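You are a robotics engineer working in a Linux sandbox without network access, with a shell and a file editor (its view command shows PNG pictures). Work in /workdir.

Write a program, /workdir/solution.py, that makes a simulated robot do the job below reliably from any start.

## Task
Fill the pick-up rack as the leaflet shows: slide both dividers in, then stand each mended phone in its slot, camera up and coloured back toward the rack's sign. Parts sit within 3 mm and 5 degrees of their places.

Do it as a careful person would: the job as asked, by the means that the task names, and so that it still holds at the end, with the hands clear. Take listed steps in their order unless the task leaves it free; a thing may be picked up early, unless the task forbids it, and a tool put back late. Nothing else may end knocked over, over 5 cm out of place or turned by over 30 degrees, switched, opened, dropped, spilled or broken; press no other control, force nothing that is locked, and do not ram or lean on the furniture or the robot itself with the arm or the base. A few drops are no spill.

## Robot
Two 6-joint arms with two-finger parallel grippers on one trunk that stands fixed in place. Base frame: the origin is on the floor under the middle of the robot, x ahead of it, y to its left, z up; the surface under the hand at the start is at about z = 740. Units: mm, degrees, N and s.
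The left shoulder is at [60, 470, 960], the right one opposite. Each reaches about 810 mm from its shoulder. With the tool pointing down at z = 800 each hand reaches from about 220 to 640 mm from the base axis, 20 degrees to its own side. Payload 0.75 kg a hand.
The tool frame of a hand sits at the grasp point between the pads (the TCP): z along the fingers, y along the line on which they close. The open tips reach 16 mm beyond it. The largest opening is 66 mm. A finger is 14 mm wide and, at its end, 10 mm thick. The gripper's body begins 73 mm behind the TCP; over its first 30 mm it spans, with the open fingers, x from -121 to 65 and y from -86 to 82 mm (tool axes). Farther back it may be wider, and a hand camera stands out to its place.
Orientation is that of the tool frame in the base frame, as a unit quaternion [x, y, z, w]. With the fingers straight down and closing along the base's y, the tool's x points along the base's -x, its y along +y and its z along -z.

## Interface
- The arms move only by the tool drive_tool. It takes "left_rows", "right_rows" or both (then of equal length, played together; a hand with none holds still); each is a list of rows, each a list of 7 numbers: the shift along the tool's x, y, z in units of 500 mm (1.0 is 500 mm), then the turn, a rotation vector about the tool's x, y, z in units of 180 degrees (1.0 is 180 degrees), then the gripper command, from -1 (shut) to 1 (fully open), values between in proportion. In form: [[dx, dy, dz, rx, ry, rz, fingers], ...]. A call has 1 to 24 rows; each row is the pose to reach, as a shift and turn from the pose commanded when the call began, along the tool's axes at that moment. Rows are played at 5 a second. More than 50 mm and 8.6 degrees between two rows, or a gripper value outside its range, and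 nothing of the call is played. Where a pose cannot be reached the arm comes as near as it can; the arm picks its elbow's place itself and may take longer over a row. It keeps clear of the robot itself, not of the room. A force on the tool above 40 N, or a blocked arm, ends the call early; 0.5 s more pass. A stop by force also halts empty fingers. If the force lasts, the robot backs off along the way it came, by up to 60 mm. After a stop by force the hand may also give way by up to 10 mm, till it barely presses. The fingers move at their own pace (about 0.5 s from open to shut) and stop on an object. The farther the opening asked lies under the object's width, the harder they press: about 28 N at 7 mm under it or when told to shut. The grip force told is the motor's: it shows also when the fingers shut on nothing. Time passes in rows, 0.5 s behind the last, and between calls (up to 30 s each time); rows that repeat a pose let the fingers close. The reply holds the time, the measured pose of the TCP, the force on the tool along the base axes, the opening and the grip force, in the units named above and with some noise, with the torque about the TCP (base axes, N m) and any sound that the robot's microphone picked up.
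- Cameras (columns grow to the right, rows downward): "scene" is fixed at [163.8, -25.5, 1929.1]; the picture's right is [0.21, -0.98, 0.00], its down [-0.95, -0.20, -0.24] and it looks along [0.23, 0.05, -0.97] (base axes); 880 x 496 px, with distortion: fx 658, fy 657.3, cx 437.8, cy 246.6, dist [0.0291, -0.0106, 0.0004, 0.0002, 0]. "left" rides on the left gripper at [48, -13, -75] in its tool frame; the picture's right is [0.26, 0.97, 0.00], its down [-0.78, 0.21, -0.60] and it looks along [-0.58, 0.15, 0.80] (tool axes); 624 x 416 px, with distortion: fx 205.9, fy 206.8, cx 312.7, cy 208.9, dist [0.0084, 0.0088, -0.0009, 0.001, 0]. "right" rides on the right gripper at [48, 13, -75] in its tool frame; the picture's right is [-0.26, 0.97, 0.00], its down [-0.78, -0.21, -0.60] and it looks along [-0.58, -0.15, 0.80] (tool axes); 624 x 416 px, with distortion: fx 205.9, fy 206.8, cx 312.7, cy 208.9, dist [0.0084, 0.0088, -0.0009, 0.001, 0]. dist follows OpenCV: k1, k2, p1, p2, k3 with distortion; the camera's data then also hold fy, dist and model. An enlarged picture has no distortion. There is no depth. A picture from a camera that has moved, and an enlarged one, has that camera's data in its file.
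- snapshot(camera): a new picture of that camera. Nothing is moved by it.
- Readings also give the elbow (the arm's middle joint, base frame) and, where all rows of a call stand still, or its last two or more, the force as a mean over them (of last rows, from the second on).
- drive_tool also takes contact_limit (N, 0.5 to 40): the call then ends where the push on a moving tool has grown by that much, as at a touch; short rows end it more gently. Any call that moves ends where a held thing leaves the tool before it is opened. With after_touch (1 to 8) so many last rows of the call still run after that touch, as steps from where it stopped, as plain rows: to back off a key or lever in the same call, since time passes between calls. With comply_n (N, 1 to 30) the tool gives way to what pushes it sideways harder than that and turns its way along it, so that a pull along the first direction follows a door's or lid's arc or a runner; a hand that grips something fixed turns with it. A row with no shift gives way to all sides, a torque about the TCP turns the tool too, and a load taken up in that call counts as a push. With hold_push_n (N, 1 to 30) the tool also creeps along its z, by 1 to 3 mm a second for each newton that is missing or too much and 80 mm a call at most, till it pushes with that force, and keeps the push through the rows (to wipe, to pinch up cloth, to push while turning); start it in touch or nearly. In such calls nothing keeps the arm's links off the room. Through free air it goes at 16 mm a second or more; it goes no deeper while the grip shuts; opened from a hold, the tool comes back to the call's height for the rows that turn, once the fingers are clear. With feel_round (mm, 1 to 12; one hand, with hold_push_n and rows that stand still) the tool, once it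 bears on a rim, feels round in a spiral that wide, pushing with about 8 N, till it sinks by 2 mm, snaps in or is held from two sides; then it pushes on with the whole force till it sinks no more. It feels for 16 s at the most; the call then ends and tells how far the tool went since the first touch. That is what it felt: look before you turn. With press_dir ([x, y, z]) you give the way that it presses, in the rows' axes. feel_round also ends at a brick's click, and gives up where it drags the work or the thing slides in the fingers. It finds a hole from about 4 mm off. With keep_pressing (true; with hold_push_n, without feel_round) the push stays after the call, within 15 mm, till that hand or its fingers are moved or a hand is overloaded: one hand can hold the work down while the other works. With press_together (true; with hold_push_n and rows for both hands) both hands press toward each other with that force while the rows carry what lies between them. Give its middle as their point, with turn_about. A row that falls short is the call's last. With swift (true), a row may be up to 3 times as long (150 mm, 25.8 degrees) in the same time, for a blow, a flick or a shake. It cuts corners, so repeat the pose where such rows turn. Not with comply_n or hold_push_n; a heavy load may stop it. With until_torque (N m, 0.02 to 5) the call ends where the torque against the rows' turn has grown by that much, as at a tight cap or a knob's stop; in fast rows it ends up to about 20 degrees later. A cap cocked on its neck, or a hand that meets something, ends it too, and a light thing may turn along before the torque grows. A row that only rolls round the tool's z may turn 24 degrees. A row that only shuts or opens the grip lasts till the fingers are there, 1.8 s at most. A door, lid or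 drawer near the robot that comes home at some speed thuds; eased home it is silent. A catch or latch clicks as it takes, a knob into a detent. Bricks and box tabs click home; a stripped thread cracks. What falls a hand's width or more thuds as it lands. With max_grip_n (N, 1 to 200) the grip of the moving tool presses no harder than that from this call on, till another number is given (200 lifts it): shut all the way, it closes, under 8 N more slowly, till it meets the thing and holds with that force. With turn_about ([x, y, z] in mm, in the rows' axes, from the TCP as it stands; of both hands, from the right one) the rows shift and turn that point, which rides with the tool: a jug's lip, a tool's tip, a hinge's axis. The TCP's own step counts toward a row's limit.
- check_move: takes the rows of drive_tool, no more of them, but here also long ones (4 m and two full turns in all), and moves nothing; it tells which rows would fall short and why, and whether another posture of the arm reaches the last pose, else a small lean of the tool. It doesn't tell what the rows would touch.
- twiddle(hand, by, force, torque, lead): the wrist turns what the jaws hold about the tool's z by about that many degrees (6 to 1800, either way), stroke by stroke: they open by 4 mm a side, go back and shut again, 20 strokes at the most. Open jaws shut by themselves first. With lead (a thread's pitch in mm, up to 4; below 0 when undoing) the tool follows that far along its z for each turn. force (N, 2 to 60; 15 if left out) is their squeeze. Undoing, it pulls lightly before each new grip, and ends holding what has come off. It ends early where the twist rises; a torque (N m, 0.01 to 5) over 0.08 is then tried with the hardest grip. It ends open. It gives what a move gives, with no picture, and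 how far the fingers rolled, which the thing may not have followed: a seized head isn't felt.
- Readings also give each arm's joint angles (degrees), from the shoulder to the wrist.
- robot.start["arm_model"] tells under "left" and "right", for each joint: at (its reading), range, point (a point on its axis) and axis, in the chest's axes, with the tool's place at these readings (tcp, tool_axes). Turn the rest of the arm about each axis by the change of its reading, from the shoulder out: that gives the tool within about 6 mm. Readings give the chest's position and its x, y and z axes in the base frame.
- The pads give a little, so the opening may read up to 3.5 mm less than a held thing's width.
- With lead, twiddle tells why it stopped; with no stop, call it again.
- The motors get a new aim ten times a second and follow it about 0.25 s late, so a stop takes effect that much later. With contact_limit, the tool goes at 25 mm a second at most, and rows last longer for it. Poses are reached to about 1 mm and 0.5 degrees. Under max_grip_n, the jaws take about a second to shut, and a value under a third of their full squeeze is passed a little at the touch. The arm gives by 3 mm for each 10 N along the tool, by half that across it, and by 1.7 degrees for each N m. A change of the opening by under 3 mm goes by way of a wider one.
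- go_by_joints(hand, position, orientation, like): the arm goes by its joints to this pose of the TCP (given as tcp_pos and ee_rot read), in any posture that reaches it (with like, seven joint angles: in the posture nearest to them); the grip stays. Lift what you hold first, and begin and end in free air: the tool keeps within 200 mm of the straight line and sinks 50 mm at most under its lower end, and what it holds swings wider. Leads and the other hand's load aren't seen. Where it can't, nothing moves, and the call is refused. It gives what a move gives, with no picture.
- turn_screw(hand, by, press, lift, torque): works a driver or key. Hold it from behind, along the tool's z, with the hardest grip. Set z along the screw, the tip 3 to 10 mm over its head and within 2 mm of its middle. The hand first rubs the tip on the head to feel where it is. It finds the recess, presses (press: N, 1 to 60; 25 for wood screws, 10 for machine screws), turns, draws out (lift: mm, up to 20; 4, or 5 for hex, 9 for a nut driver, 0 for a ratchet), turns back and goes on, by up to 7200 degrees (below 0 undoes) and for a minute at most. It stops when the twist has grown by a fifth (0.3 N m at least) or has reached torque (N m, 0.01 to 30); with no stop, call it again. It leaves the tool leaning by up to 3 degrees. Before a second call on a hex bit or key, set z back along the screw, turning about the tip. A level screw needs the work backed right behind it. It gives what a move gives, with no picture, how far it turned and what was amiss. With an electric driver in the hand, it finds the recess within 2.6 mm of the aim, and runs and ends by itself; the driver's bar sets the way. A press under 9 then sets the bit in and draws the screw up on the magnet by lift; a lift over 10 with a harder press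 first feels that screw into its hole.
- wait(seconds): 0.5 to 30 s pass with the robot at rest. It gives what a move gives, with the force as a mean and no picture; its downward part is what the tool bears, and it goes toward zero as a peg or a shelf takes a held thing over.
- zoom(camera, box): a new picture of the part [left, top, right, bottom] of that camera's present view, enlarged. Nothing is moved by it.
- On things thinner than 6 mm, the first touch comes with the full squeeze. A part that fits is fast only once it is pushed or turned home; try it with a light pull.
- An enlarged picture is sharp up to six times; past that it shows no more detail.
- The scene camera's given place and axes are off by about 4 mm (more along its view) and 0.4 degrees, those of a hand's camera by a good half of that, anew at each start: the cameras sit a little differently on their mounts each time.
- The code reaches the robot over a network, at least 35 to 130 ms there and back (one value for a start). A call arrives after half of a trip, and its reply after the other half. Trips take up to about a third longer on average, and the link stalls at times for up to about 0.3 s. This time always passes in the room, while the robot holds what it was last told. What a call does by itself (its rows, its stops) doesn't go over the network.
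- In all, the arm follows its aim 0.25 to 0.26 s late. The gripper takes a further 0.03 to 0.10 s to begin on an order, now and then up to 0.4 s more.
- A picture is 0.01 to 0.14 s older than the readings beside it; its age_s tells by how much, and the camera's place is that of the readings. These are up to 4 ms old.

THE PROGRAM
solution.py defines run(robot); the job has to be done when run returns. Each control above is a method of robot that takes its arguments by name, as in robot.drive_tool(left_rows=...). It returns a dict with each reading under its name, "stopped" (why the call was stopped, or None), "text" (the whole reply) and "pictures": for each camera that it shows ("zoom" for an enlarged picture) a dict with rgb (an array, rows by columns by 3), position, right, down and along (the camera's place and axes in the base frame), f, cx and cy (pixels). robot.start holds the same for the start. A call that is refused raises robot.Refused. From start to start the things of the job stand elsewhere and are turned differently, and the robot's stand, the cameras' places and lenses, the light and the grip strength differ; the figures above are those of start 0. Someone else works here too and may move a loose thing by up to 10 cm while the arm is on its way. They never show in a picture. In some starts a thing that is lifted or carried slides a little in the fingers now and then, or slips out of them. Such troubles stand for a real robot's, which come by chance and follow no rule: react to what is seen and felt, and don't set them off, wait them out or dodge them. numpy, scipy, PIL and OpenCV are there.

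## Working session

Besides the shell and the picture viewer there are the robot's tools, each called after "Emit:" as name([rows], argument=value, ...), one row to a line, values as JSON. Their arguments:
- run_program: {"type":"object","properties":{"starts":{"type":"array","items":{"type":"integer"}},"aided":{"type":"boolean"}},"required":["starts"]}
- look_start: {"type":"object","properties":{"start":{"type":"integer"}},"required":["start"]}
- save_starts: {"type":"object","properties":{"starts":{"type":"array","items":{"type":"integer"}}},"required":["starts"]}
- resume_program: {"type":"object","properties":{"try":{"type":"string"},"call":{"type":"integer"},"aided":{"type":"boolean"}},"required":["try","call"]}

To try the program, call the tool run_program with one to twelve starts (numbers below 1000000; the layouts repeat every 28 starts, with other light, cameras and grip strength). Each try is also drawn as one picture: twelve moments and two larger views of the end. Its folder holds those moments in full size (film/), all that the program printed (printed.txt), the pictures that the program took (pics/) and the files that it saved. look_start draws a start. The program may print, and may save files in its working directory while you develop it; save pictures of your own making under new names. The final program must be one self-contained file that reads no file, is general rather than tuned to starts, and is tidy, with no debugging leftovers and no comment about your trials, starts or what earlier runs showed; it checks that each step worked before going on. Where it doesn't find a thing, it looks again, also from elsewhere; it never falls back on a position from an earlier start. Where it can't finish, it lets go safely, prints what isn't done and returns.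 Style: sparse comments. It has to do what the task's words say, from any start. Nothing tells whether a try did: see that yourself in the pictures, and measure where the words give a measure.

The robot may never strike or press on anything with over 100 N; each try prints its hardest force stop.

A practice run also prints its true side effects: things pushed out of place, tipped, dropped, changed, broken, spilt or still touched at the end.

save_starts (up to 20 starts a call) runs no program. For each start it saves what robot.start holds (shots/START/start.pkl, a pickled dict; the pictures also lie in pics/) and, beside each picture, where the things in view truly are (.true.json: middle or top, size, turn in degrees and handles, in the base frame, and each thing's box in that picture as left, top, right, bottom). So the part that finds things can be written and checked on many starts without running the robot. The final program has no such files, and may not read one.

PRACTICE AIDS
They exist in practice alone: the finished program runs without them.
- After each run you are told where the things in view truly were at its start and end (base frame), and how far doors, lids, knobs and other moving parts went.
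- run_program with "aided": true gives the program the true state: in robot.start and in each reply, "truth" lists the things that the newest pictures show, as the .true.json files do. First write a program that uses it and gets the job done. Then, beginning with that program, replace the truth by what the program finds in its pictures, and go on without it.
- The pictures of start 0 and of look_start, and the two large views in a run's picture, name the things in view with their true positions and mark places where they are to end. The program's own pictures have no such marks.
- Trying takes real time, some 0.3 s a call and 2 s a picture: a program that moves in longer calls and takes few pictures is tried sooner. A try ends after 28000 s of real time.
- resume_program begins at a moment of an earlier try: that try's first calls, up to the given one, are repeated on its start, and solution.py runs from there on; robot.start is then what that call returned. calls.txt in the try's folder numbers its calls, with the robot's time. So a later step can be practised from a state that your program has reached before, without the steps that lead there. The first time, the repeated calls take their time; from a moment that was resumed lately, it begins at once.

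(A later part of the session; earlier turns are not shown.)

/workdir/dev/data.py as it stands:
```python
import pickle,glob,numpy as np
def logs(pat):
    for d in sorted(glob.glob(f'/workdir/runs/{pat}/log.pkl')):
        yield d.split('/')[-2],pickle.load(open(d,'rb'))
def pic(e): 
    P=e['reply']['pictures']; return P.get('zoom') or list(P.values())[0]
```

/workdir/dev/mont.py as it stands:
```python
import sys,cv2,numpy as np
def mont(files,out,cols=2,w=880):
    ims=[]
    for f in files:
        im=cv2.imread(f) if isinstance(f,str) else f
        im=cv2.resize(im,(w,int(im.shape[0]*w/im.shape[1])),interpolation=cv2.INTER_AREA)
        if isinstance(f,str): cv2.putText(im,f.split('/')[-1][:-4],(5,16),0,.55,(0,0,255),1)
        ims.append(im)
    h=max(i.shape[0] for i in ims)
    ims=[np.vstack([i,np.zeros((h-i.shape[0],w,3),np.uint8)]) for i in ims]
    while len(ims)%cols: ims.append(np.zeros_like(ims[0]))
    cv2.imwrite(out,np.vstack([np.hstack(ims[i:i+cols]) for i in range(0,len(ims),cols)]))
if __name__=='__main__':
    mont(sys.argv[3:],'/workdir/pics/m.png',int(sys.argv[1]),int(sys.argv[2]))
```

View /workdir/pics/m.png

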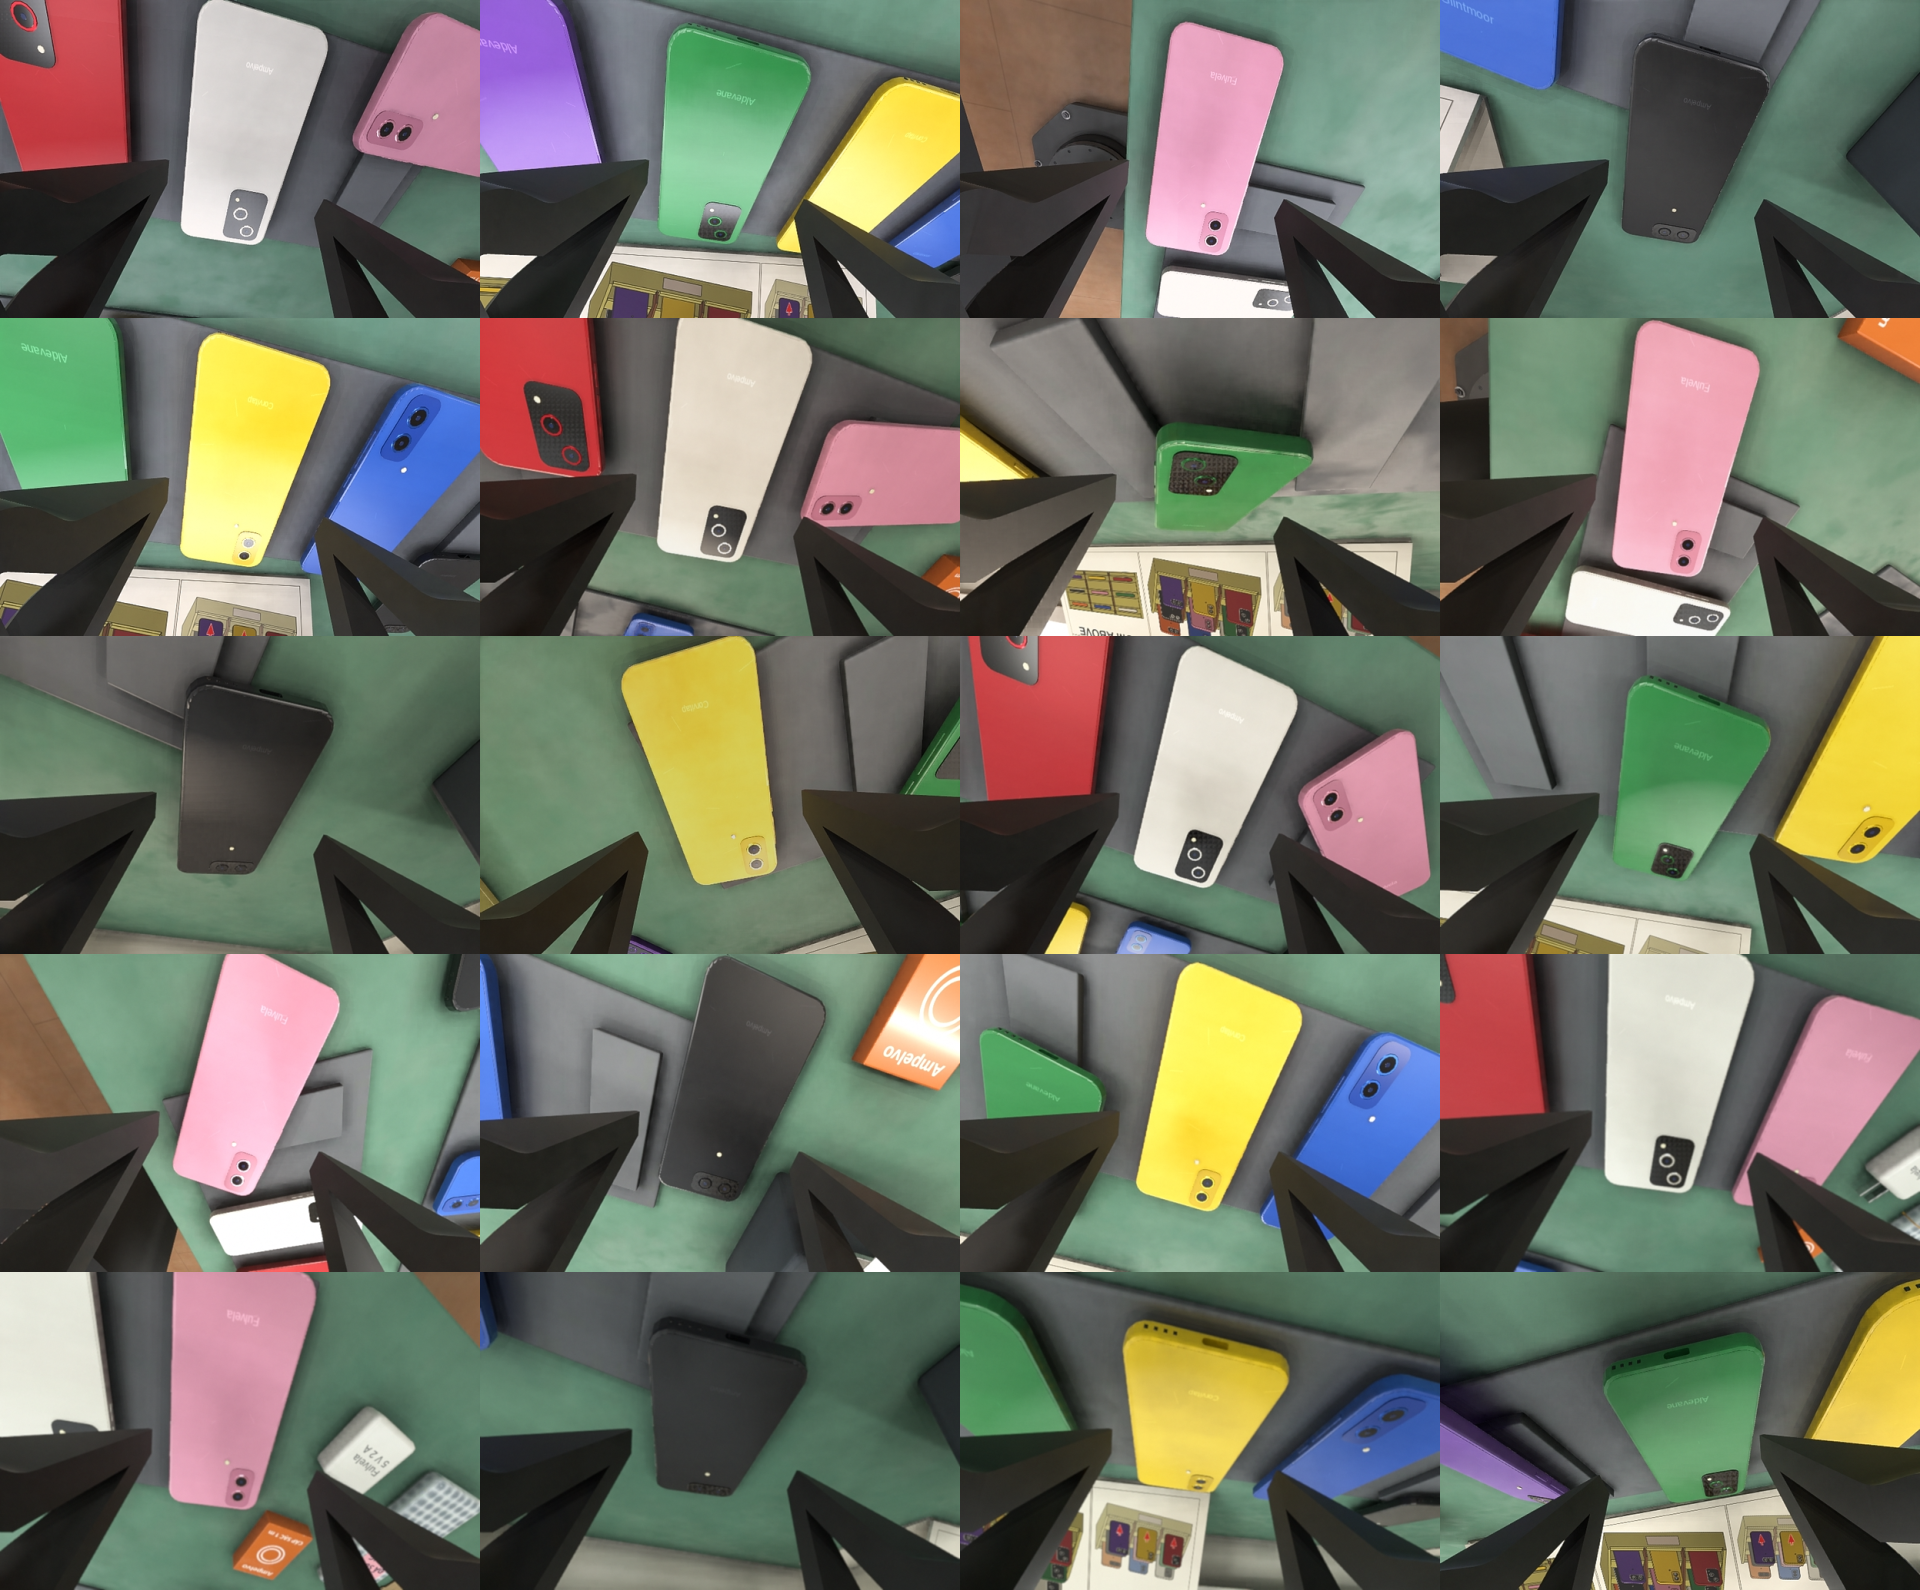

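Emit:
run_program(starts=[5,7,8,10,11,13], aided=true)

```text
start 5: the program ran to its end; ended at 75 s after 71 calls; force stops 0; side effects: none; picture: runs/006_start5/film.png
truly, at the start (base frame, mm): pick-up rack middle [471.0, -333.0, 788.0], turned -56.0 degrees; rack divider middle [351.0, -79.0, 796.0], turned -115.0 degrees; rack divider middle [334.0, -116.0, 796.0], turned -115.0 degrees; white mended phone middle [351.0, 183.0, 755.0], turned -88.0 degrees; blue mended phone middle [513.0, 184.0, 755.0], turned 87.0 degrees; orange mended phone middle [351.0, 3.0, 755.0], turned -89.0 degrees; green mended phone middle [513.0, 4.0, 755.0], turned -92.0 degrees; pink mended phone middle [330.0, 287.0, 755.0], turned 93.0 degrees; black mended phone middle [472.0, 270.0, 755.0], turned 88.0 degrees; red mended phone middle [351.0, 93.0, 755.0], turned 91.0 degrees; yellow mended phone middle [513.0, 94.0, 755.0], turned -92.0 degrees; purple mended phone middle [514.0, -86.0, 755.0], turned -88.0 degrees; short phone mat middle [351.0, 138.0, 745.0], turned -90.0 degrees; long phone mat middle [513.0, 94.0, 745.0], turned -90.0 degrees; divider stand middle [342.0, -99.0, 752.0], turned -115.0 degrees; charger middle [328.0, 384.0, 750.0], turned -94.0 degrees
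truly, at the end (base frame, mm): pick-up rack middle [471.0, -333.0, 788.0], turned -56.0 degrees; rack divider middle [351.0, -79.0, 796.0], turned -115.0 degrees; rack divider middle [334.0, -116.0, 796.0], turned -115.0 degrees; white mended phone middle [351.0, 183.0, 755.0], turned -88.0 degrees; blue mended phone middle [513.0, 184.0, 755.0], turned 87.0 degrees; orange mended phone middle [351.0, 3.0, 755.0], turned -89.0 degrees; green mended phone middle [513.0, 4.0, 755.0], turned -92.0 degrees; pink mended phone middle [330.0, 287.0, 755.0], turned 93.0 degrees; black mended phone middle [472.0, 270.0, 755.0], turned 88.0 degrees; red mended phone middle [351.0, 93.0, 755.0], turned 91.0 degrees; yellow mended phone middle [513.0, 94.0, 755.0], turned -92.0 degrees; purple mended phone middle [514.0, -86.0, 755.0], turned -88.0 degrees; mailer right front ear middle [317.0, 655.0, 741.0], turned to -0.0 degrees (shut 90.0, open 0.0); mailer front wall middle [316.0, 775.0, 741.0], turned to 0.0 degrees (shut 90.0, open 0.0); mailer right outer wall middle [405.0, 644.0, 741.0], turned to -0.0 degrees (shut 90.0, open 0.0); mailer middle [405.0, 775.0, 741.0], turned -90.0 degrees
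truly, parts that move: mailer right front ear turns from 90 (shut) to 0 (open) degrees: -0 at the start, -0 to -0 on the way, -0 at the end; mailer front wall turns from 90 (shut) to 0 (open) degrees: 0 at the start, 0 to 0 on the way, 0 at the end; mailer right outer wall turns from 90 (shut) to 0 (open) degrees: -0 at the start, -0 to -0 on the way, -0 at the end
real 75.63419890403748

start 7: the program ran to its end; ended at 72 s after 67 calls; force stops 0; side effects: none; picture: runs/006_start7/film.png
truly, at the start (base frame, mm): pick-up rack middle [530.0, -202.0, 788.0], turned -5.0 degrees; rack divider middle [333.0, -33.0, 796.0], turned -102.0 degrees; rack divider middle [325.0, -72.0, 796.0], turned -102.0 degrees; white mended phone middle [361.0, 217.0, 755.0], turned -91.0 degrees; blue mended phone middle [617.0, 212.0, 751.0], turned -85.0 degrees; orange mended phone middle [352.0, 38.0, 755.0], turned -92.0 degrees; green mended phone middle [530.0, 26.0, 755.0], turned -91.0 degrees; pink mended phone middle [356.0, 328.0, 755.0], turned 109.0 degrees; black mended phone middle [526.0, 295.0, 755.0], turned 88.0 degrees; red mended phone middle [357.0, 127.0, 755.0], turned 88.0 degrees; yellow mended phone middle [528.0, 116.0, 755.0], turned -91.0 degrees; purple mended phone middle [549.0, -54.0, 755.0], turned 92.0 degrees; short phone mat middle [359.0, 172.0, 745.0], turned -93.0 degrees; divider stand middle [329.0, -54.0, 752.0], turned -102.0 degrees; long phone mat middle [528.0, 116.0, 745.0], turned -89.0 degrees; boxed cable middle [425.0, 435.0, 748.0], turned -87.0 degrees
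truly, at the end (base frame, mm): pick-up rack middle [530.0, -202.0, 788.0], turned -5.0 degrees; rack divider middle [333.0, -33.0, 796.0], turned -102.0 degrees; rack divider middle [325.0, -72.0, 796.0], turned -102.0 degrees; white mended phone middle [361.0, 217.0, 755.0], turned -91.0 degrees; blue mended phone middle [617.0, 212.0, 751.0], turned -85.0 degrees; orange mended phone middle [352.0, 38.0, 755.0], turned -92.0 degrees; green mended phone middle [530.0, 26.0, 755.0], turned -91.0 degrees; pink mended phone middle [356.0, 328.0, 755.0], turned 109.0 degrees; black mended phone middle [526.0, 295.0, 755.0], turned 88.0 degrees; red mended phone middle [357.0, 127.0, 755.0], turned 88.0 degrees; yellow mended phone middle [528.0, 116.0, 755.0], turned -91.0 degrees; purple mended phone middle [549.0, -54.0, 755.0], turned 92.0 degrees; mailer right front ear middle [317.0, 705.0, 741.0], turned to -0.0 degrees (shut 90.0, open 0.0); mailer right outer wall middle [405.0, 694.0, 741.0], turned to -0.0 degrees (shut 90.0, open 0.0); mailer right wall top middle [405.0, 658.0, 741.0], turned to 0.0 degrees (shut 90.0, open 0.0); mailer front wall middle [316.0, 825.0, 741.0], turned to 0.0 degrees (shut 90.0, open 0.0)
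truly, parts that move: mailer right front ear turns from 90 (shut) to 0 (open) degrees: -0 at the start, -0 to -0 on the way, -0 at the end; mailer right outer wall turns from 90 (shut) to 0 (open) degrees: -0 at the start, -0 to -0 on the way, -0 at the end; mailer right wall top turns from 90 (shut) to 0 (open) degrees: 0 at the start, 0 to 0 on the way, 0 at the end; mailer front wall turns from 90 (shut) to 0 (open) degrees: 0 at the start, 0 to 0 on the way, 0 at the end
real 68.2420973777771

start 8: the program ran to its end; ended at 70 s after 67 calls; force stops 0; side effects: none; picture: runs/006_start8/film.png
truly, at the start (base frame, mm): pick-up rack middle [591.0, -259.0, 788.0], turned 59.0 degrees; rack divider middle [370.0, -54.0, 796.0], turned -88.0 degrees; rack divider middle [372.0, -94.0, 796.0], turned -88.0 degrees; white mended phone middle [378.0, 198.0, 755.0], turned -88.0 degrees; blue mended phone middle [543.0, 223.0, 755.0], turned 83.0 degrees; orange mended phone middle [378.0, 18.0, 755.0], turned -89.0 degrees; green mended phone middle [532.0, 43.0, 755.0], turned -96.0 degrees; pink mended phone middle [352.0, 322.0, 752.0], turned 99.0 degrees; black mended phone middle [563.0, 343.0, 752.0], turned 77.0 degrees; red mended phone middle [338.0, -241.0, 744.0], turned -83.0 degrees; yellow mended phone middle [537.0, 133.0, 755.0], turned -96.0 degrees; purple mended phone middle [526.0, -46.0, 755.0], turned -92.0 degrees; short phone mat middle [378.0, 153.0, 745.0], turned -90.0 degrees; divider stand middle [371.0, -75.0, 752.0], turned -88.0 degrees; long phone mat middle [537.0, 133.0, 745.0], turned -94.0 degrees; charger middle [328.0, 434.0, 750.0], turned -94.0 degrees
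truly, at the end (base frame, mm): pick-up rack middle [591.0, -259.0, 788.0], turned 59.0 degrees; rack divider middle [370.0, -54.0, 796.0], turned -88.0 degrees; rack divider middle [372.0, -94.0, 796.0], turned -88.0 degrees; white mended phone middle [378.0, 198.0, 755.0], turned -88.0 degrees; blue mended phone middle [543.0, 223.0, 755.0], turned 83.0 degrees; orange mended phone middle [378.0, 18.0, 755.0], turned -89.0 degrees; green mended phone middle [532.0, 43.0, 755.0], turned -96.0 degrees; pink mended phone middle [352.0, 322.0, 752.0], turned 99.0 degrees; black mended phone middle [563.0, 343.0, 752.0], turned 77.0 degrees; red mended phone middle [338.0, -241.0, 744.0], turned -83.0 degrees; yellow mended phone middle [537.0, 133.0, 755.0], turned -96.0 degrees; purple mended phone middle [526.0, -46.0, 755.0], turned -92.0 degrees; mailer right front ear middle [317.0, 705.0, 741.0], turned to -0.0 degrees (shut 90.0, open 0.0); mailer right outer wall middle [405.0, 694.0, 741.0], turned to -0.0 degrees (shut 90.0, open 0.0); mailer right wall top middle [405.0, 658.0, 741.0], turned to 0.0 degrees (shut 90.0, open 0.0); mailer front wall middle [316.0, 825.0, 741.0], turned to 0.0 degrees (shut 90.0, open 0.0)
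truly, parts that move: mailer right front ear turns from 90 (shut) to 0 (open) degrees: -0 at the start, -0 to -0 on the way, -0 at the end; mailer right outer wall turns from 90 (shut) to 0 (open) degrees: -0 at the start, -0 to -0 on the way, -0 at the end; mailer right wall top turns from 90 (shut) to 0 (open) degrees: 0 at the start, 0 to 0 on the way, 0 at the end; mailer front wall turns from 90 (shut) to 0 (open) degrees: 0 at the start, 0 to 0 on the way, 0 at the end
real 70.66793656349182

start 10: the program ran to its end; ended at 73 s after 69 calls; force stops 0; side effects: none; picture: runs/006_start10/film.png
truly, at the start (base frame, mm): pick-up rack middle [494.0, -357.0, 788.0], turned -24.0 degrees; rack divider middle [346.0, -165.0, 796.0], turned -105.0 degrees; rack divider middle [335.0, -203.0, 796.0], turned -105.0 degrees; white mended phone middle [315.0, 178.0, 755.0], turned -68.0 degrees; blue mended phone middle [599.0, 174.0, 755.0], turned 76.0 degrees; orange mended phone middle [356.0, -14.0, 755.0], turned -91.0 degrees; green mended phone middle [566.0, -3.0, 755.0], turned -103.0 degrees; pink mended phone middle [315.0, 282.0, 753.0], turned 95.0 degrees; black mended phone middle [616.0, 263.0, 755.0], turned 76.0 degrees; red mended phone middle [360.0, 76.0, 755.0], turned 89.0 degrees; yellow mended phone middle [582.0, 86.0, 755.0], turned -103.0 degrees; purple mended phone middle [620.0, -159.0, 746.0], turned 144.0 degrees; short phone mat middle [361.0, 121.0, 745.0], turned -92.0 degrees; divider stand middle [340.0, -186.0, 752.0], turned -105.0 degrees; long phone mat middle [582.0, 86.0, 745.0], turned -101.0 degrees; charger middle [328.0, 384.0, 750.0], turned -94.0 degrees
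truly, at the end (base frame, mm): pick-up rack middle [494.0, -357.0, 788.0], turned -24.0 degrees; rack divider middle [346.0, -165.0, 796.0], turned -105.0 degrees; rack divider middle [335.0, -203.0, 796.0], turned -105.0 degrees; white mended phone middle [315.0, 178.0, 755.0], turned -68.0 degrees; blue mended phone middle [599.0, 174.0, 755.0], turned 76.0 degrees; orange mended phone middle [356.0, -14.0, 755.0], turned -91.0 degrees; green mended phone middle [566.0, -3.0, 755.0], turned -103.0 degrees; pink mended phone middle [315.0, 282.0, 753.0], turned 95.0 degrees; black mended phone middle [616.0, 263.0, 755.0], turned 76.0 degrees; red mended phone middle [360.0, 76.0, 755.0], turned 89.0 degrees; yellow mended phone middle [582.0, 86.0, 755.0], turned -103.0 degrees; purple mended phone middle [620.0, -159.0, 746.0], turned 144.0 degrees; mailer right front ear middle [317.0, 655.0, 741.0], turned to -0.0 degrees (shut 90.0, open 0.0); mailer front wall middle [316.0, 775.0, 741.0], turned to 0.0 degrees (shut 90.0, open 0.0); mailer right outer wall middle [405.0, 644.0, 741.0], turned to -0.0 degrees (shut 90.0, open 0.0); mailer middle [405.0, 775.0, 741.0], turned -90.0 degrees
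truly, parts that move: mailer right front ear turns from 90 (shut) to 0 (open) degrees: -0 at the start, -0 to -0 on the way, -0 at the end; mailer front wall turns from 90 (shut) to 0 (open) degrees: 0 at the start, 0 to 0 on the way, 0 at the end; mailer right outer wall turns from 90 (shut) to 0 (open) degrees: -0 at the start, -0 to -0 on the way, -0 at the end
real 71.78981041908264

start 11: the program ran to its end; ended at 72 s after 70 calls; force stops 0; side effects: none; picture: runs/006_start11/film.png
truly, at the start (base frame, mm): pick-up rack middle [561.0, -438.0, 788.0], turned -16.0 degrees; rack divider middle [386.0, -198.0, 796.0], turned -83.0 degrees; rack divider middle [391.0, -237.0, 796.0], turned -83.0 degrees; white mended phone middle [383.0, 135.0, 755.0], turned -85.0 degrees; blue mended phone middle [631.0, 30.0, 755.0], turned 75.0 degrees; orange mended phone middle [392.0, -45.0, 755.0], turned -86.0 degrees; green mended phone middle [594.0, -146.0, 755.0], turned -104.0 degrees; pink mended phone middle [379.0, 224.0, 755.0], turned -85.0 degrees; black mended phone middle [649.0, 118.0, 755.0], turned 75.0 degrees; red mended phone middle [387.0, 45.0, 755.0], turned 94.0 degrees; yellow mended phone middle [613.0, -58.0, 755.0], turned -104.0 degrees; purple mended phone middle [576.0, -234.0, 755.0], turned -100.0 degrees; divider stand middle [388.0, -219.0, 752.0], turned -83.0 degrees; short phone mat middle [385.0, 90.0, 745.0], turned -87.0 degrees; charger middle [378.0, 334.0, 750.0], turned -94.0 degrees
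truly, at the end (base frame, mm): pick-up rack middle [561.0, -438.0, 788.0], turned -16.0 degrees; rack divider middle [386.0, -198.0, 796.0], turned -83.0 degrees; rack divider middle [391.0, -237.0, 796.0], turned -83.0 degrees; white mended phone middle [383.0, 135.0, 755.0], turned -85.0 degrees; blue mended phone middle [631.0, 30.0, 755.0], turned 75.0 degrees; orange mended phone middle [392.0, -45.0, 755.0], turned -86.0 degrees; green mended phone middle [594.0, -146.0, 755.0], turned -104.0 degrees; pink mended phone middle [379.0, 224.0, 755.0], turned -85.0 degrees; black mended phone middle [649.0, 118.0, 755.0], turned 75.0 degrees; red mended phone middle [387.0, 45.0, 755.0], turned 94.0 degrees; yellow mended phone middle [613.0, -58.0, 755.0], turned -104.0 degrees; purple mended phone middle [576.0, -234.0, 755.0], turned -100.0 degrees; mailer front wall middle [366.0, 725.0, 741.0], turned to 0.0 degrees (shut 90.0, open 0.0); mailer right front ear middle [367.0, 605.0, 741.0], turned to -0.0 degrees (shut 90.0, open 0.0); mailer middle [455.0, 725.0, 741.0], turned -90.0 degrees; mailer left front ear middle [367.0, 845.0, 741.0], turned to -0.0 degrees (shut 90.0, open 0.0)
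truly, parts that move: mailer front wall turns from 90 (shut) to 0 (open) degrees: 0 at the start, 0 to 0 on the way, 0 at the end; mailer right front ear turns from 90 (shut) to 0 (open) degrees: -0 at the start, -0 to -0 on the way, -0 at the end; mailer left front ear turns from 90 (shut) to 0 (open) degrees: -0 at the start, -0 to -0 on the way, -0 at the end
real 67.63844656944275

start 13: the program ran to its end; ended at 64 s after 61 calls; force stops 0; side effects: none; picture: runs/006_start13/film.png
truly, at the start (base frame, mm): pick-up rack middle [439.0, -276.0, 788.0], turned 0.0 degrees; rack divider middle [336.0, -131.0, 796.0], turned -105.0 degrees; rack divider middle [326.0, -170.0, 796.0], turned -105.0 degrees; white mended phone middle [359.0, 152.0, 755.0], turned -83.0 degrees; blue mended phone middle [526.0, 117.0, 755.0], turned 90.0 degrees; orange mended phone middle [375.0, -27.0, 755.0], turned -84.0 degrees; green mended phone middle [536.0, -63.0, 755.0], turned -89.0 degrees; pink mended phone middle [397.0, 279.0, 753.0], turned -55.0 degrees; black mended phone middle [570.0, 242.0, 753.0], turned -62.0 degrees; red mended phone middle [367.0, 63.0, 755.0], turned 96.0 degrees; yellow mended phone middle [531.0, 27.0, 755.0], turned -89.0 degrees; purple mended phone middle [627.0, -153.0, 751.0], turned -99.0 degrees; short phone mat middle [363.0, 108.0, 745.0], turned -85.0 degrees; divider stand middle [330.0, -152.0, 752.0], turned -105.0 degrees; long phone mat middle [531.0, 27.0, 745.0], turned -87.0 degrees; charger middle [328.0, 384.0, 750.0], turned -94.0 degrees
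truly, at the end (base frame, mm): pick-up rack middle [439.0, -276.0, 788.0], turned 0.0 degrees; rack divider middle [336.0, -131.0, 796.0], turned -105.0 degrees; rack divider middle [326.0, -170.0, 796.0], turned -105.0 degrees; white mended phone middle [359.0, 152.0, 755.0], turned -83.0 degrees; blue mended phone middle [526.0, 117.0, 755.0], turned 90.0 degrees; orange mended phone middle [375.0, -27.0, 755.0], turned -84.0 degrees; green mended phone middle [536.0, -63.0, 755.0], turned -89.0 degrees; pink mended phone middle [397.0, 279.0, 753.0], turned -55.0 degrees; black mended phone middle [570.0, 242.0, 753.0], turned -62.0 degrees; red mended phone middle [367.0, 63.0, 755.0], turned 96.0 degrees; yellow mended phone middle [531.0, 27.0, 755.0], turned -89.0 degrees; purple mended phone middle [627.0, -153.0, 751.0], turned -99.0 degrees; mailer right front ear middle [317.0, 655.0, 741.0], turned to -0.0 degrees (shut 90.0, open 0.0); mailer front wall middle [316.0, 775.0, 741.0], turned to 0.0 degrees (shut 90.0, open 0.0); mailer right outer wall middle [405.0, 644.0, 741.0], turned to -0.0 degrees (shut 90.0, open 0.0); mailer middle [405.0, 775.0, 741.0], turned -90.0 degrees
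truly, parts that move: mailer right front ear turns from 90 (shut) to 0 (open) degrees: -0 at the start, -0 to -0 on the way, -0 at the end; mailer front wall turns from 90 (shut) to 0 (open) degrees: 0 at the start, 0 to 0 on the way, 0 at the end; mailer right outer wall turns from 90 (shut) to 0 (open) degrees: -0 at the start, -0 to -0 on the way, -0 at the end
real 66.76664328575134
```

```bash
cd /workdir/dev; python3 - <<'E'
from data import *
from mont import mont
ims=[]
for n,L in logs('00[56]*'):
    for e in L:
        if e['tag']=='all': ims.append(pic(e)['rgb'][:,:,::-1].copy()); print(n,pic(e)['f'],pic(e)['rgb'].shape)
mont(ims[1:10],'/workdir/pics/m.png',3,640)
E
```

```text
005_start0 844.8 (497, 880, 3)
005_start2 756.5 (497, 880, 3)
005_start3 567.1 (497, 880, 3)
005_start4 496.7 (497, 880, 3)
006_start10 538.9 (497, 880, 3)
006_start11 573.0 (497, 880, 3)
006_start13 487.7 (497, 880, 3)
006_start5 554.9 (497, 880, 3)
006_start7 643.3 (497, 880, 3)
006_start8 790.1 (497, 880, 3)
```

View /workdir/pics/m.png

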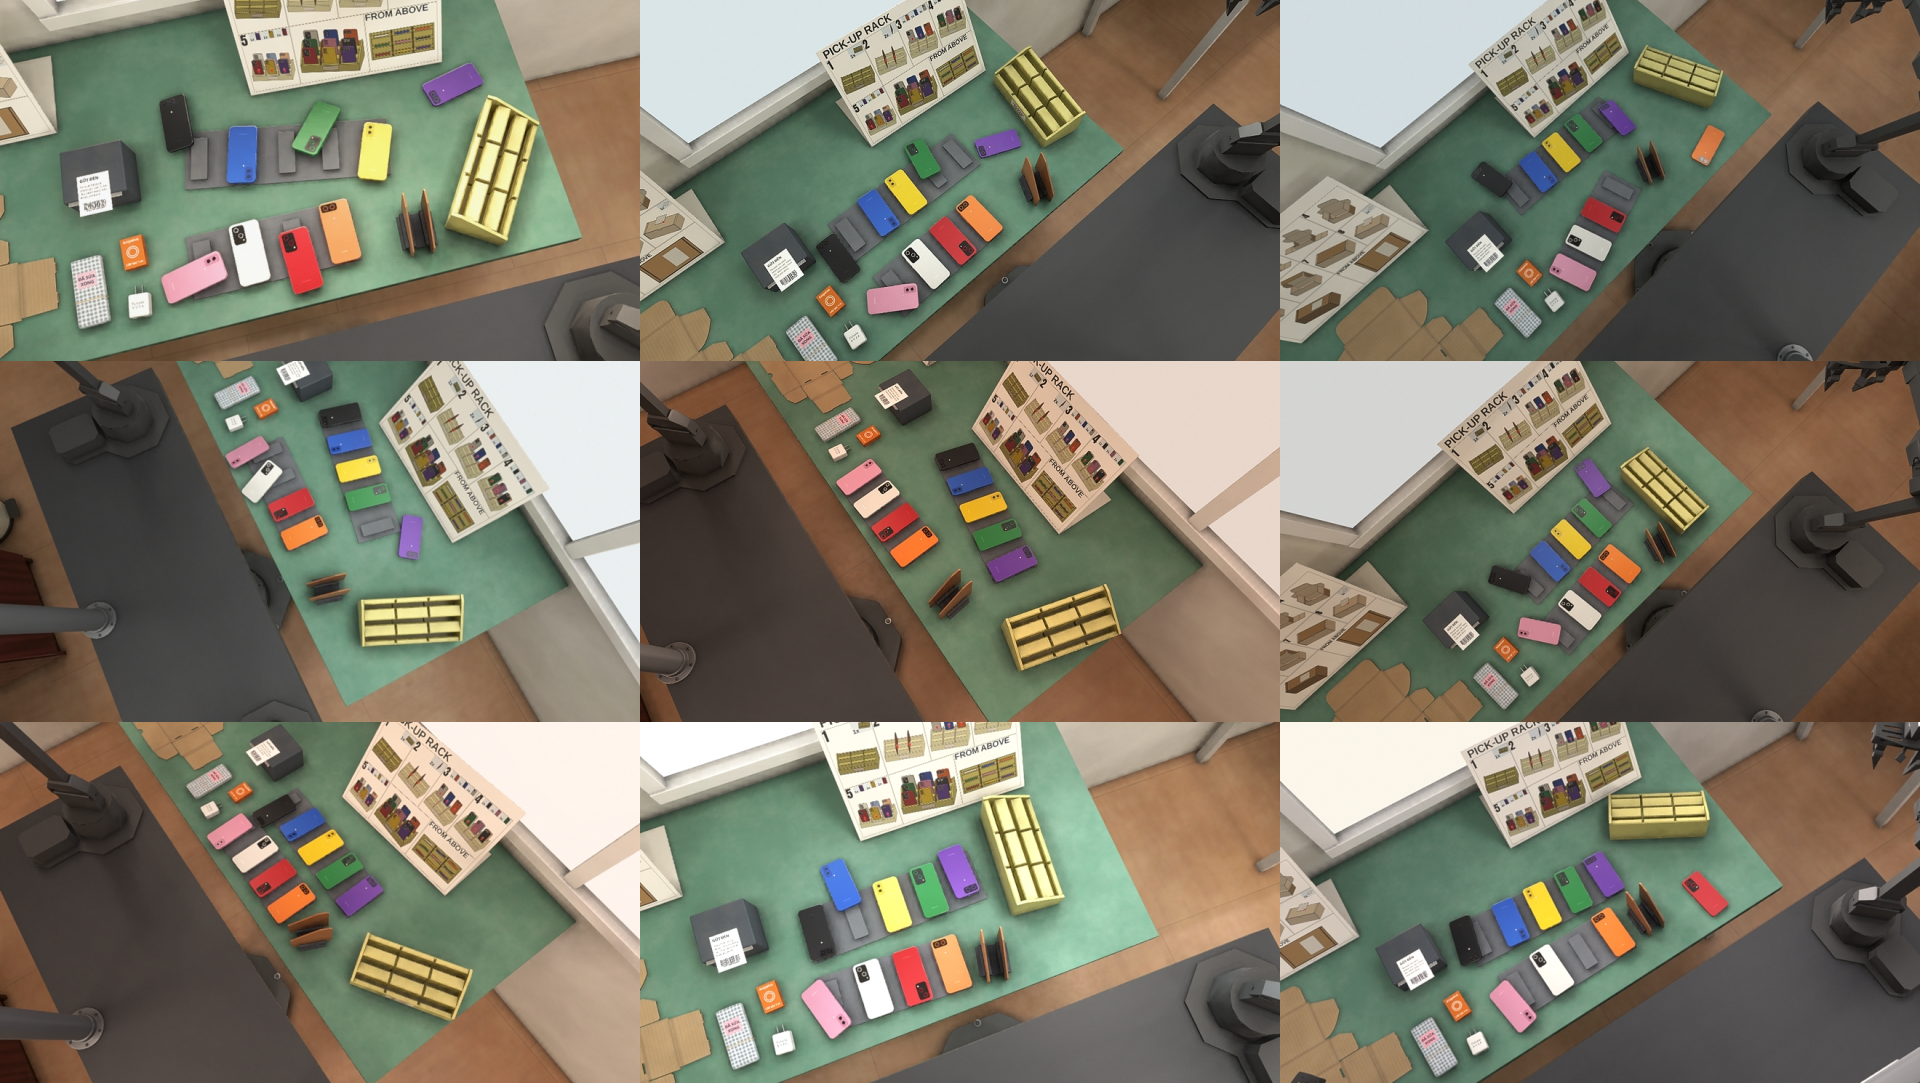

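```bash
cd /workdir; ls; ls dev; wc -l dev/*.py; cat dev/lib0.py; cat dev/p1_geom.py
```

```text
dev
pics
runs
shots
solution.py
start0
an2.py
an2b.py
an3.py
ba0.py
ba1.py
cal1.py
cal2.py
cal4.pkl
data.py
e1.py
e2.py
e3.py
lib0.py
mont.py
p1_geom.py
rp.pkl
top.py
views4.pkl
vis0.py
   21 dev/an2.py
   10 dev/an2b.py
   17 dev/an3.py
   34 dev/ba0.py
   26 dev/ba1.py
   10 dev/cal1.py
   22 dev/cal2.py
    6 dev/data.py
   33 dev/e1.py
   33 dev/e2.py
   68 dev/e3.py
   76 dev/lib0.py
   14 dev/mont.py
  130 dev/p1_geom.py
   16 dev/top.py
  133 dev/vis0.py
  649 total
import numpy as np, cv2, pickle, time
from scipy.spatial.transform import Rotation as Rot

def rv(v): return Rot.from_rotvec(np.radians(v)).as_matrix()
def Rx(a): return rv([a,0,0])
def Ry(a): return rv([0,a,0])
def Rz(a): return rv([0,0,a])
def pose(R,p):
    T=np.eye(4); T[:3,:3]=R; T[:3,3]=p; return T
def inv(T):
    return pose(T[:3,:3].T, -T[:3,:3].T@T[:3,3])
def logR(R): return np.degrees(Rot.from_matrix(R).as_rotvec())
DOWN=Ry(180)
SH={'left':np.array([60,470,960.]),'right':np.array([60,-470,960.])}
L1,L2,L3,BEND=305.94,300.,199.7,11.31
def fk(h,q):
    s=1 if h=='right' else -1
    A=Rz(s*q[0]); e=SH[h]+A@Ry(q[1]+BEND)@[0,0,L1]
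    F=A@Ry(q[1]+q[3]); w=e+F@[0,0,L2]
    R=F@Rz(s*q[4])@Ry(q[5])@Rz(s*q[6])
    return pose(R,w+R@[0,0,L3])
def ik(h,T,flip=False):
    s=1 if h=='right' else -1
    w=T[:3,3]-L3*T[:3,2]-SH[h]
    r=np.hypot(w[0],w[1]); d=np.linalg.norm(w)
    if d>L1+L2: return None
    q0=np.degrees(np.arctan2(w[1],w[0]))
    g=np.degrees(np.arccos((d*d-L1*L1-L2*L2)/(2*L1*L2)))
    a=np.degrees(np.arctan2(r,w[2])-np.arccos((d*d+L1*L1-L2*L2)/(2*L1*d)))
    q1=a-BEND; q3=g+BEND
    M=(Rz(q0)@Ry(q1+q3)).T@T[:3,:3]
    a,b,c=Rot.from_matrix(M).as_euler('ZYZ',degrees=True)
    if flip: a,b,c=(a+360)%360-180,-b,(c+360)%360-180
    return np.array([s*q0,q1,0,q3,s*a,b,s*c])
class Bot:
    def __init__(s,robot):
        s.r=robot; s.last=robot.start; s.log=[]
        s.cmd={h:s.read(h) for h in SH}; s.g={h:1.0 for h in SH}
    def read(s,h):
        return pose(Rot.from_quat(s.last[h+'_ee_rot']).as_matrix(), s.last[h+'_tcp_pos'])
    def rep(s,h,tag=''):
        D=s.read(h); C=s.cmd[h]
        print(tag,h,'t',s.last['t'],'cmd',C[:3,3].round(1),'dp',(D[:3,3]-C[:3,3]).round(1),'dr',logR(D[:3,:3]@C[:3,:3].T).round(1),'F',s.last[h+'_wrist_force'],'w',s.last[h+'_gripper_width'],s.last[h+'_grip_force'],'q',s.last[h+'_joint angles'],s.last['stopped'])
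    def joints(s,h,T,flip=False):
        q=ik(h,T,flip)
        kw={} if q is None else dict(like=[float(v) for v in q])
        s.last=s.r.go_by_joints(hand=h,position=T[:3,3].tolist(),orientation=Rot.from_matrix(T[:3,:3]).as_quat().tolist(),**kw)
        s.cmd[h]=T.copy()
    def move(s,h,T,g=None,step=30,turn=7,hold=0,**kw):
        if g is not None: s.g[h]=g
        A=s.cmd[h]; w=logR(A[:3,:3].T@T[:3,:3]); d=T[:3,3]-A[:3,3]
        n=int(max(1,np.ceil(np.linalg.norm(d)/step),np.ceil(np.linalg.norm(w)/turn)))
        P=[pose(A[:3,:3]@rv(w*k/n),A[:3,3]+d*k/n) for k in range(1,n+1)]+[T]*hold
        for i in range(0,len(P),24):
            rows=[]
            for X in P[i:i+24]:
                D=inv(s.cmd[h])@X
                rows.append([*(D[:3,3]/500).tolist(),*(logR(D[:3,:3])/180).tolist(),s.g[h]])
            s.last=s.r.drive_tool(**{h+'_rows':rows},**kw)
            s.cmd[h]=P[i:i+24][-1].copy()
            if s.last['stopped']: break
        return s.last
    def keep(s,r,tag):
        s.log.append(dict(tag=tag,reply=r,last={k:v for k,v in s.last.items() if k!='pictures'},cmd=dict(s.cmd)))
    def snap(s,c,tag=''):
        r=s.r.snapshot(camera=c); s.keep(r,tag); return r['pictures'][c]
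    def zoom(s,c,box,tag=''):
        r=s.r.zoom(camera=c,box=[int(b) for b in box]); s.keep(r,tag); return r['pictures']['zoom']
    def save(s):
        pickle.dump(s.log,open('log.pkl','wb'))
def proj(p,X):
    d=np.asarray(X,float)-p['position']
    z=d@p['along']
    return np.stack([p['cx']+p['f']*(d@p['right'])/z,p['cy']+p.get('fy',p['f'])*(d@p['down'])/z],-1)
def lookat(eye_dir_yaw,tilt,p):
    return pose(Rz(eye_dir_yaw)@Ry(180-tilt),p)
import cv2
import numpy as np
from scipy.ndimage import gaussian_filter1d
from scipy.optimize import least_squares, linear_sum_assignment
from scipy.spatial import ConvexHull
from scipy.spatial.transform import Rotation

# ---------------------------------------------------------------- poses


def rot(vector):
    return cv2.Rodrigues(np.radians(np.asarray(vector, float)))[0]


def rx(angle):
    return rot([angle, 0, 0])


def ry(angle):
    return rot([0, angle, 0])


def rz(angle):
    return rot([0, 0, angle])


def rotvec(R):
    return np.degrees(Rotation.from_matrix(R[:3, :3]).as_rotvec())


def pose(R=None, p=(0, 0, 0)):
    T = np.eye(4)
    if R is not None:
        T[:3, :3] = R
    T[:3, 3] = p
    return T


def shift(x=0.0, y=0.0, z=0.0):
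    return pose(None, (x, y, z))


def inv(T):
    return pose(T[:3, :3].T, -T[:3, :3].T @ T[:3, 3])


def apply(T, points):
    return np.asarray(points, float) @ T[:3, :3].T + T[:3, 3]


def twist(d):
    return pose(rot(d[3:]), d[:3])


def untwist(T):
    return np.r_[T[:3, 3], rotvec(T)]


def apart(A, B):
    return np.linalg.norm(A[:3, 3] - B[:3, 3]), np.linalg.norm(rotvec(A[:3, :3].T @ B[:3, :3]))


def between(A, B, share):
    turn = rot(share * rotvec(A[:3, :3].T @ B[:3, :3]))
    return pose(A[:3, :3] @ turn, A[:3, 3] + share * (B[:3, 3] - A[:3, 3]))


def heading(T):
    return np.degrees(np.arctan2(T[1, 0], T[0, 0]))


def unit(v):
    return v / (np.linalg.norm(v, axis=-1, keepdims=True) + 1e-12)


def wrap(angle):
    return (angle + 180) % 360 - 180


# ---------------------------------------------------------------- solids


def box(x0, x1, y0, y1, z0, z1):
    return np.array([(x, y, z) for x in (x0, x1) for y in (y0, y1) for z in (z0, z1)], float)


def prism(outline, x0, x1):
    return np.array([(x, y, z) for x in (x0, x1) for y, z in outline], float)


class Solid:
    """A union of convex pieces."""

    def __init__(self, pieces):
        self.points = np.vstack(pieces)
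        planes, edges = [], []
        for piece in pieces:
            hull = ConvexHull(piece)
            eq = hull.equations
            planes.append(eq[np.unique(eq.round(4) + 0.0, axis=0, return_index=True)[1]])
            for i, corners in enumerate(hull.simplices):
                for k, j in enumerate(hull.neighbors[i]):
                    if j > i and eq[i, :3] @ eq[j, :3] < 0.99:
                        edges.append(np.vstack([piece[np.delete(corners, k)], eq[i, :3], eq[j, :3]]))
        self.pieces = planes
        self.edges = np.array(edges)
        self.planes = np.vstack(planes)
        self.first = np.cumsum([0] + [len(p) for p in planes])

    def cast(self, origin, rays):
        """Distance factor and plane number of the first hit of each ray (inf and -1 for none)."""
        rays = np.ascontiguousarray(rays.T, np.float32)
        best = np.full(rays.shape[1], np.inf, np.float32)
        face = np.full(rays.shape[1], -1)
        for planes, first in zip(self.pieces, self.first):
            height = (planes[:, :3] @ origin + planes[:, 3]).astype(np.float32)
            front = np.flatnonzero(height > 0)
            if not len(front):
                continue
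            rate = (-planes[:, :3].T / np.where(abs(height) < 1e-6, -1e-6, height)).T.astype(np.float32) @ rays
            enter = rate[front].min(0)
            hit = np.flatnonzero((enter > np.maximum(rate[height <= 0].max(0), 1e-9)) & (enter > 1 / best))
            best[hit] = 1 / enter[hit]
            face[hit] = first + front[rate[front][:, hit].argmin(0)]
        return best, face

    def distance(self, points):
        """Signed distance, on the short side outside corners."""
        d = self.planes[:, :3] @ points.T + self.planes[:, 3:]
        return np.maximum.reduceat(d, self.first[:-1]).min(0)
```

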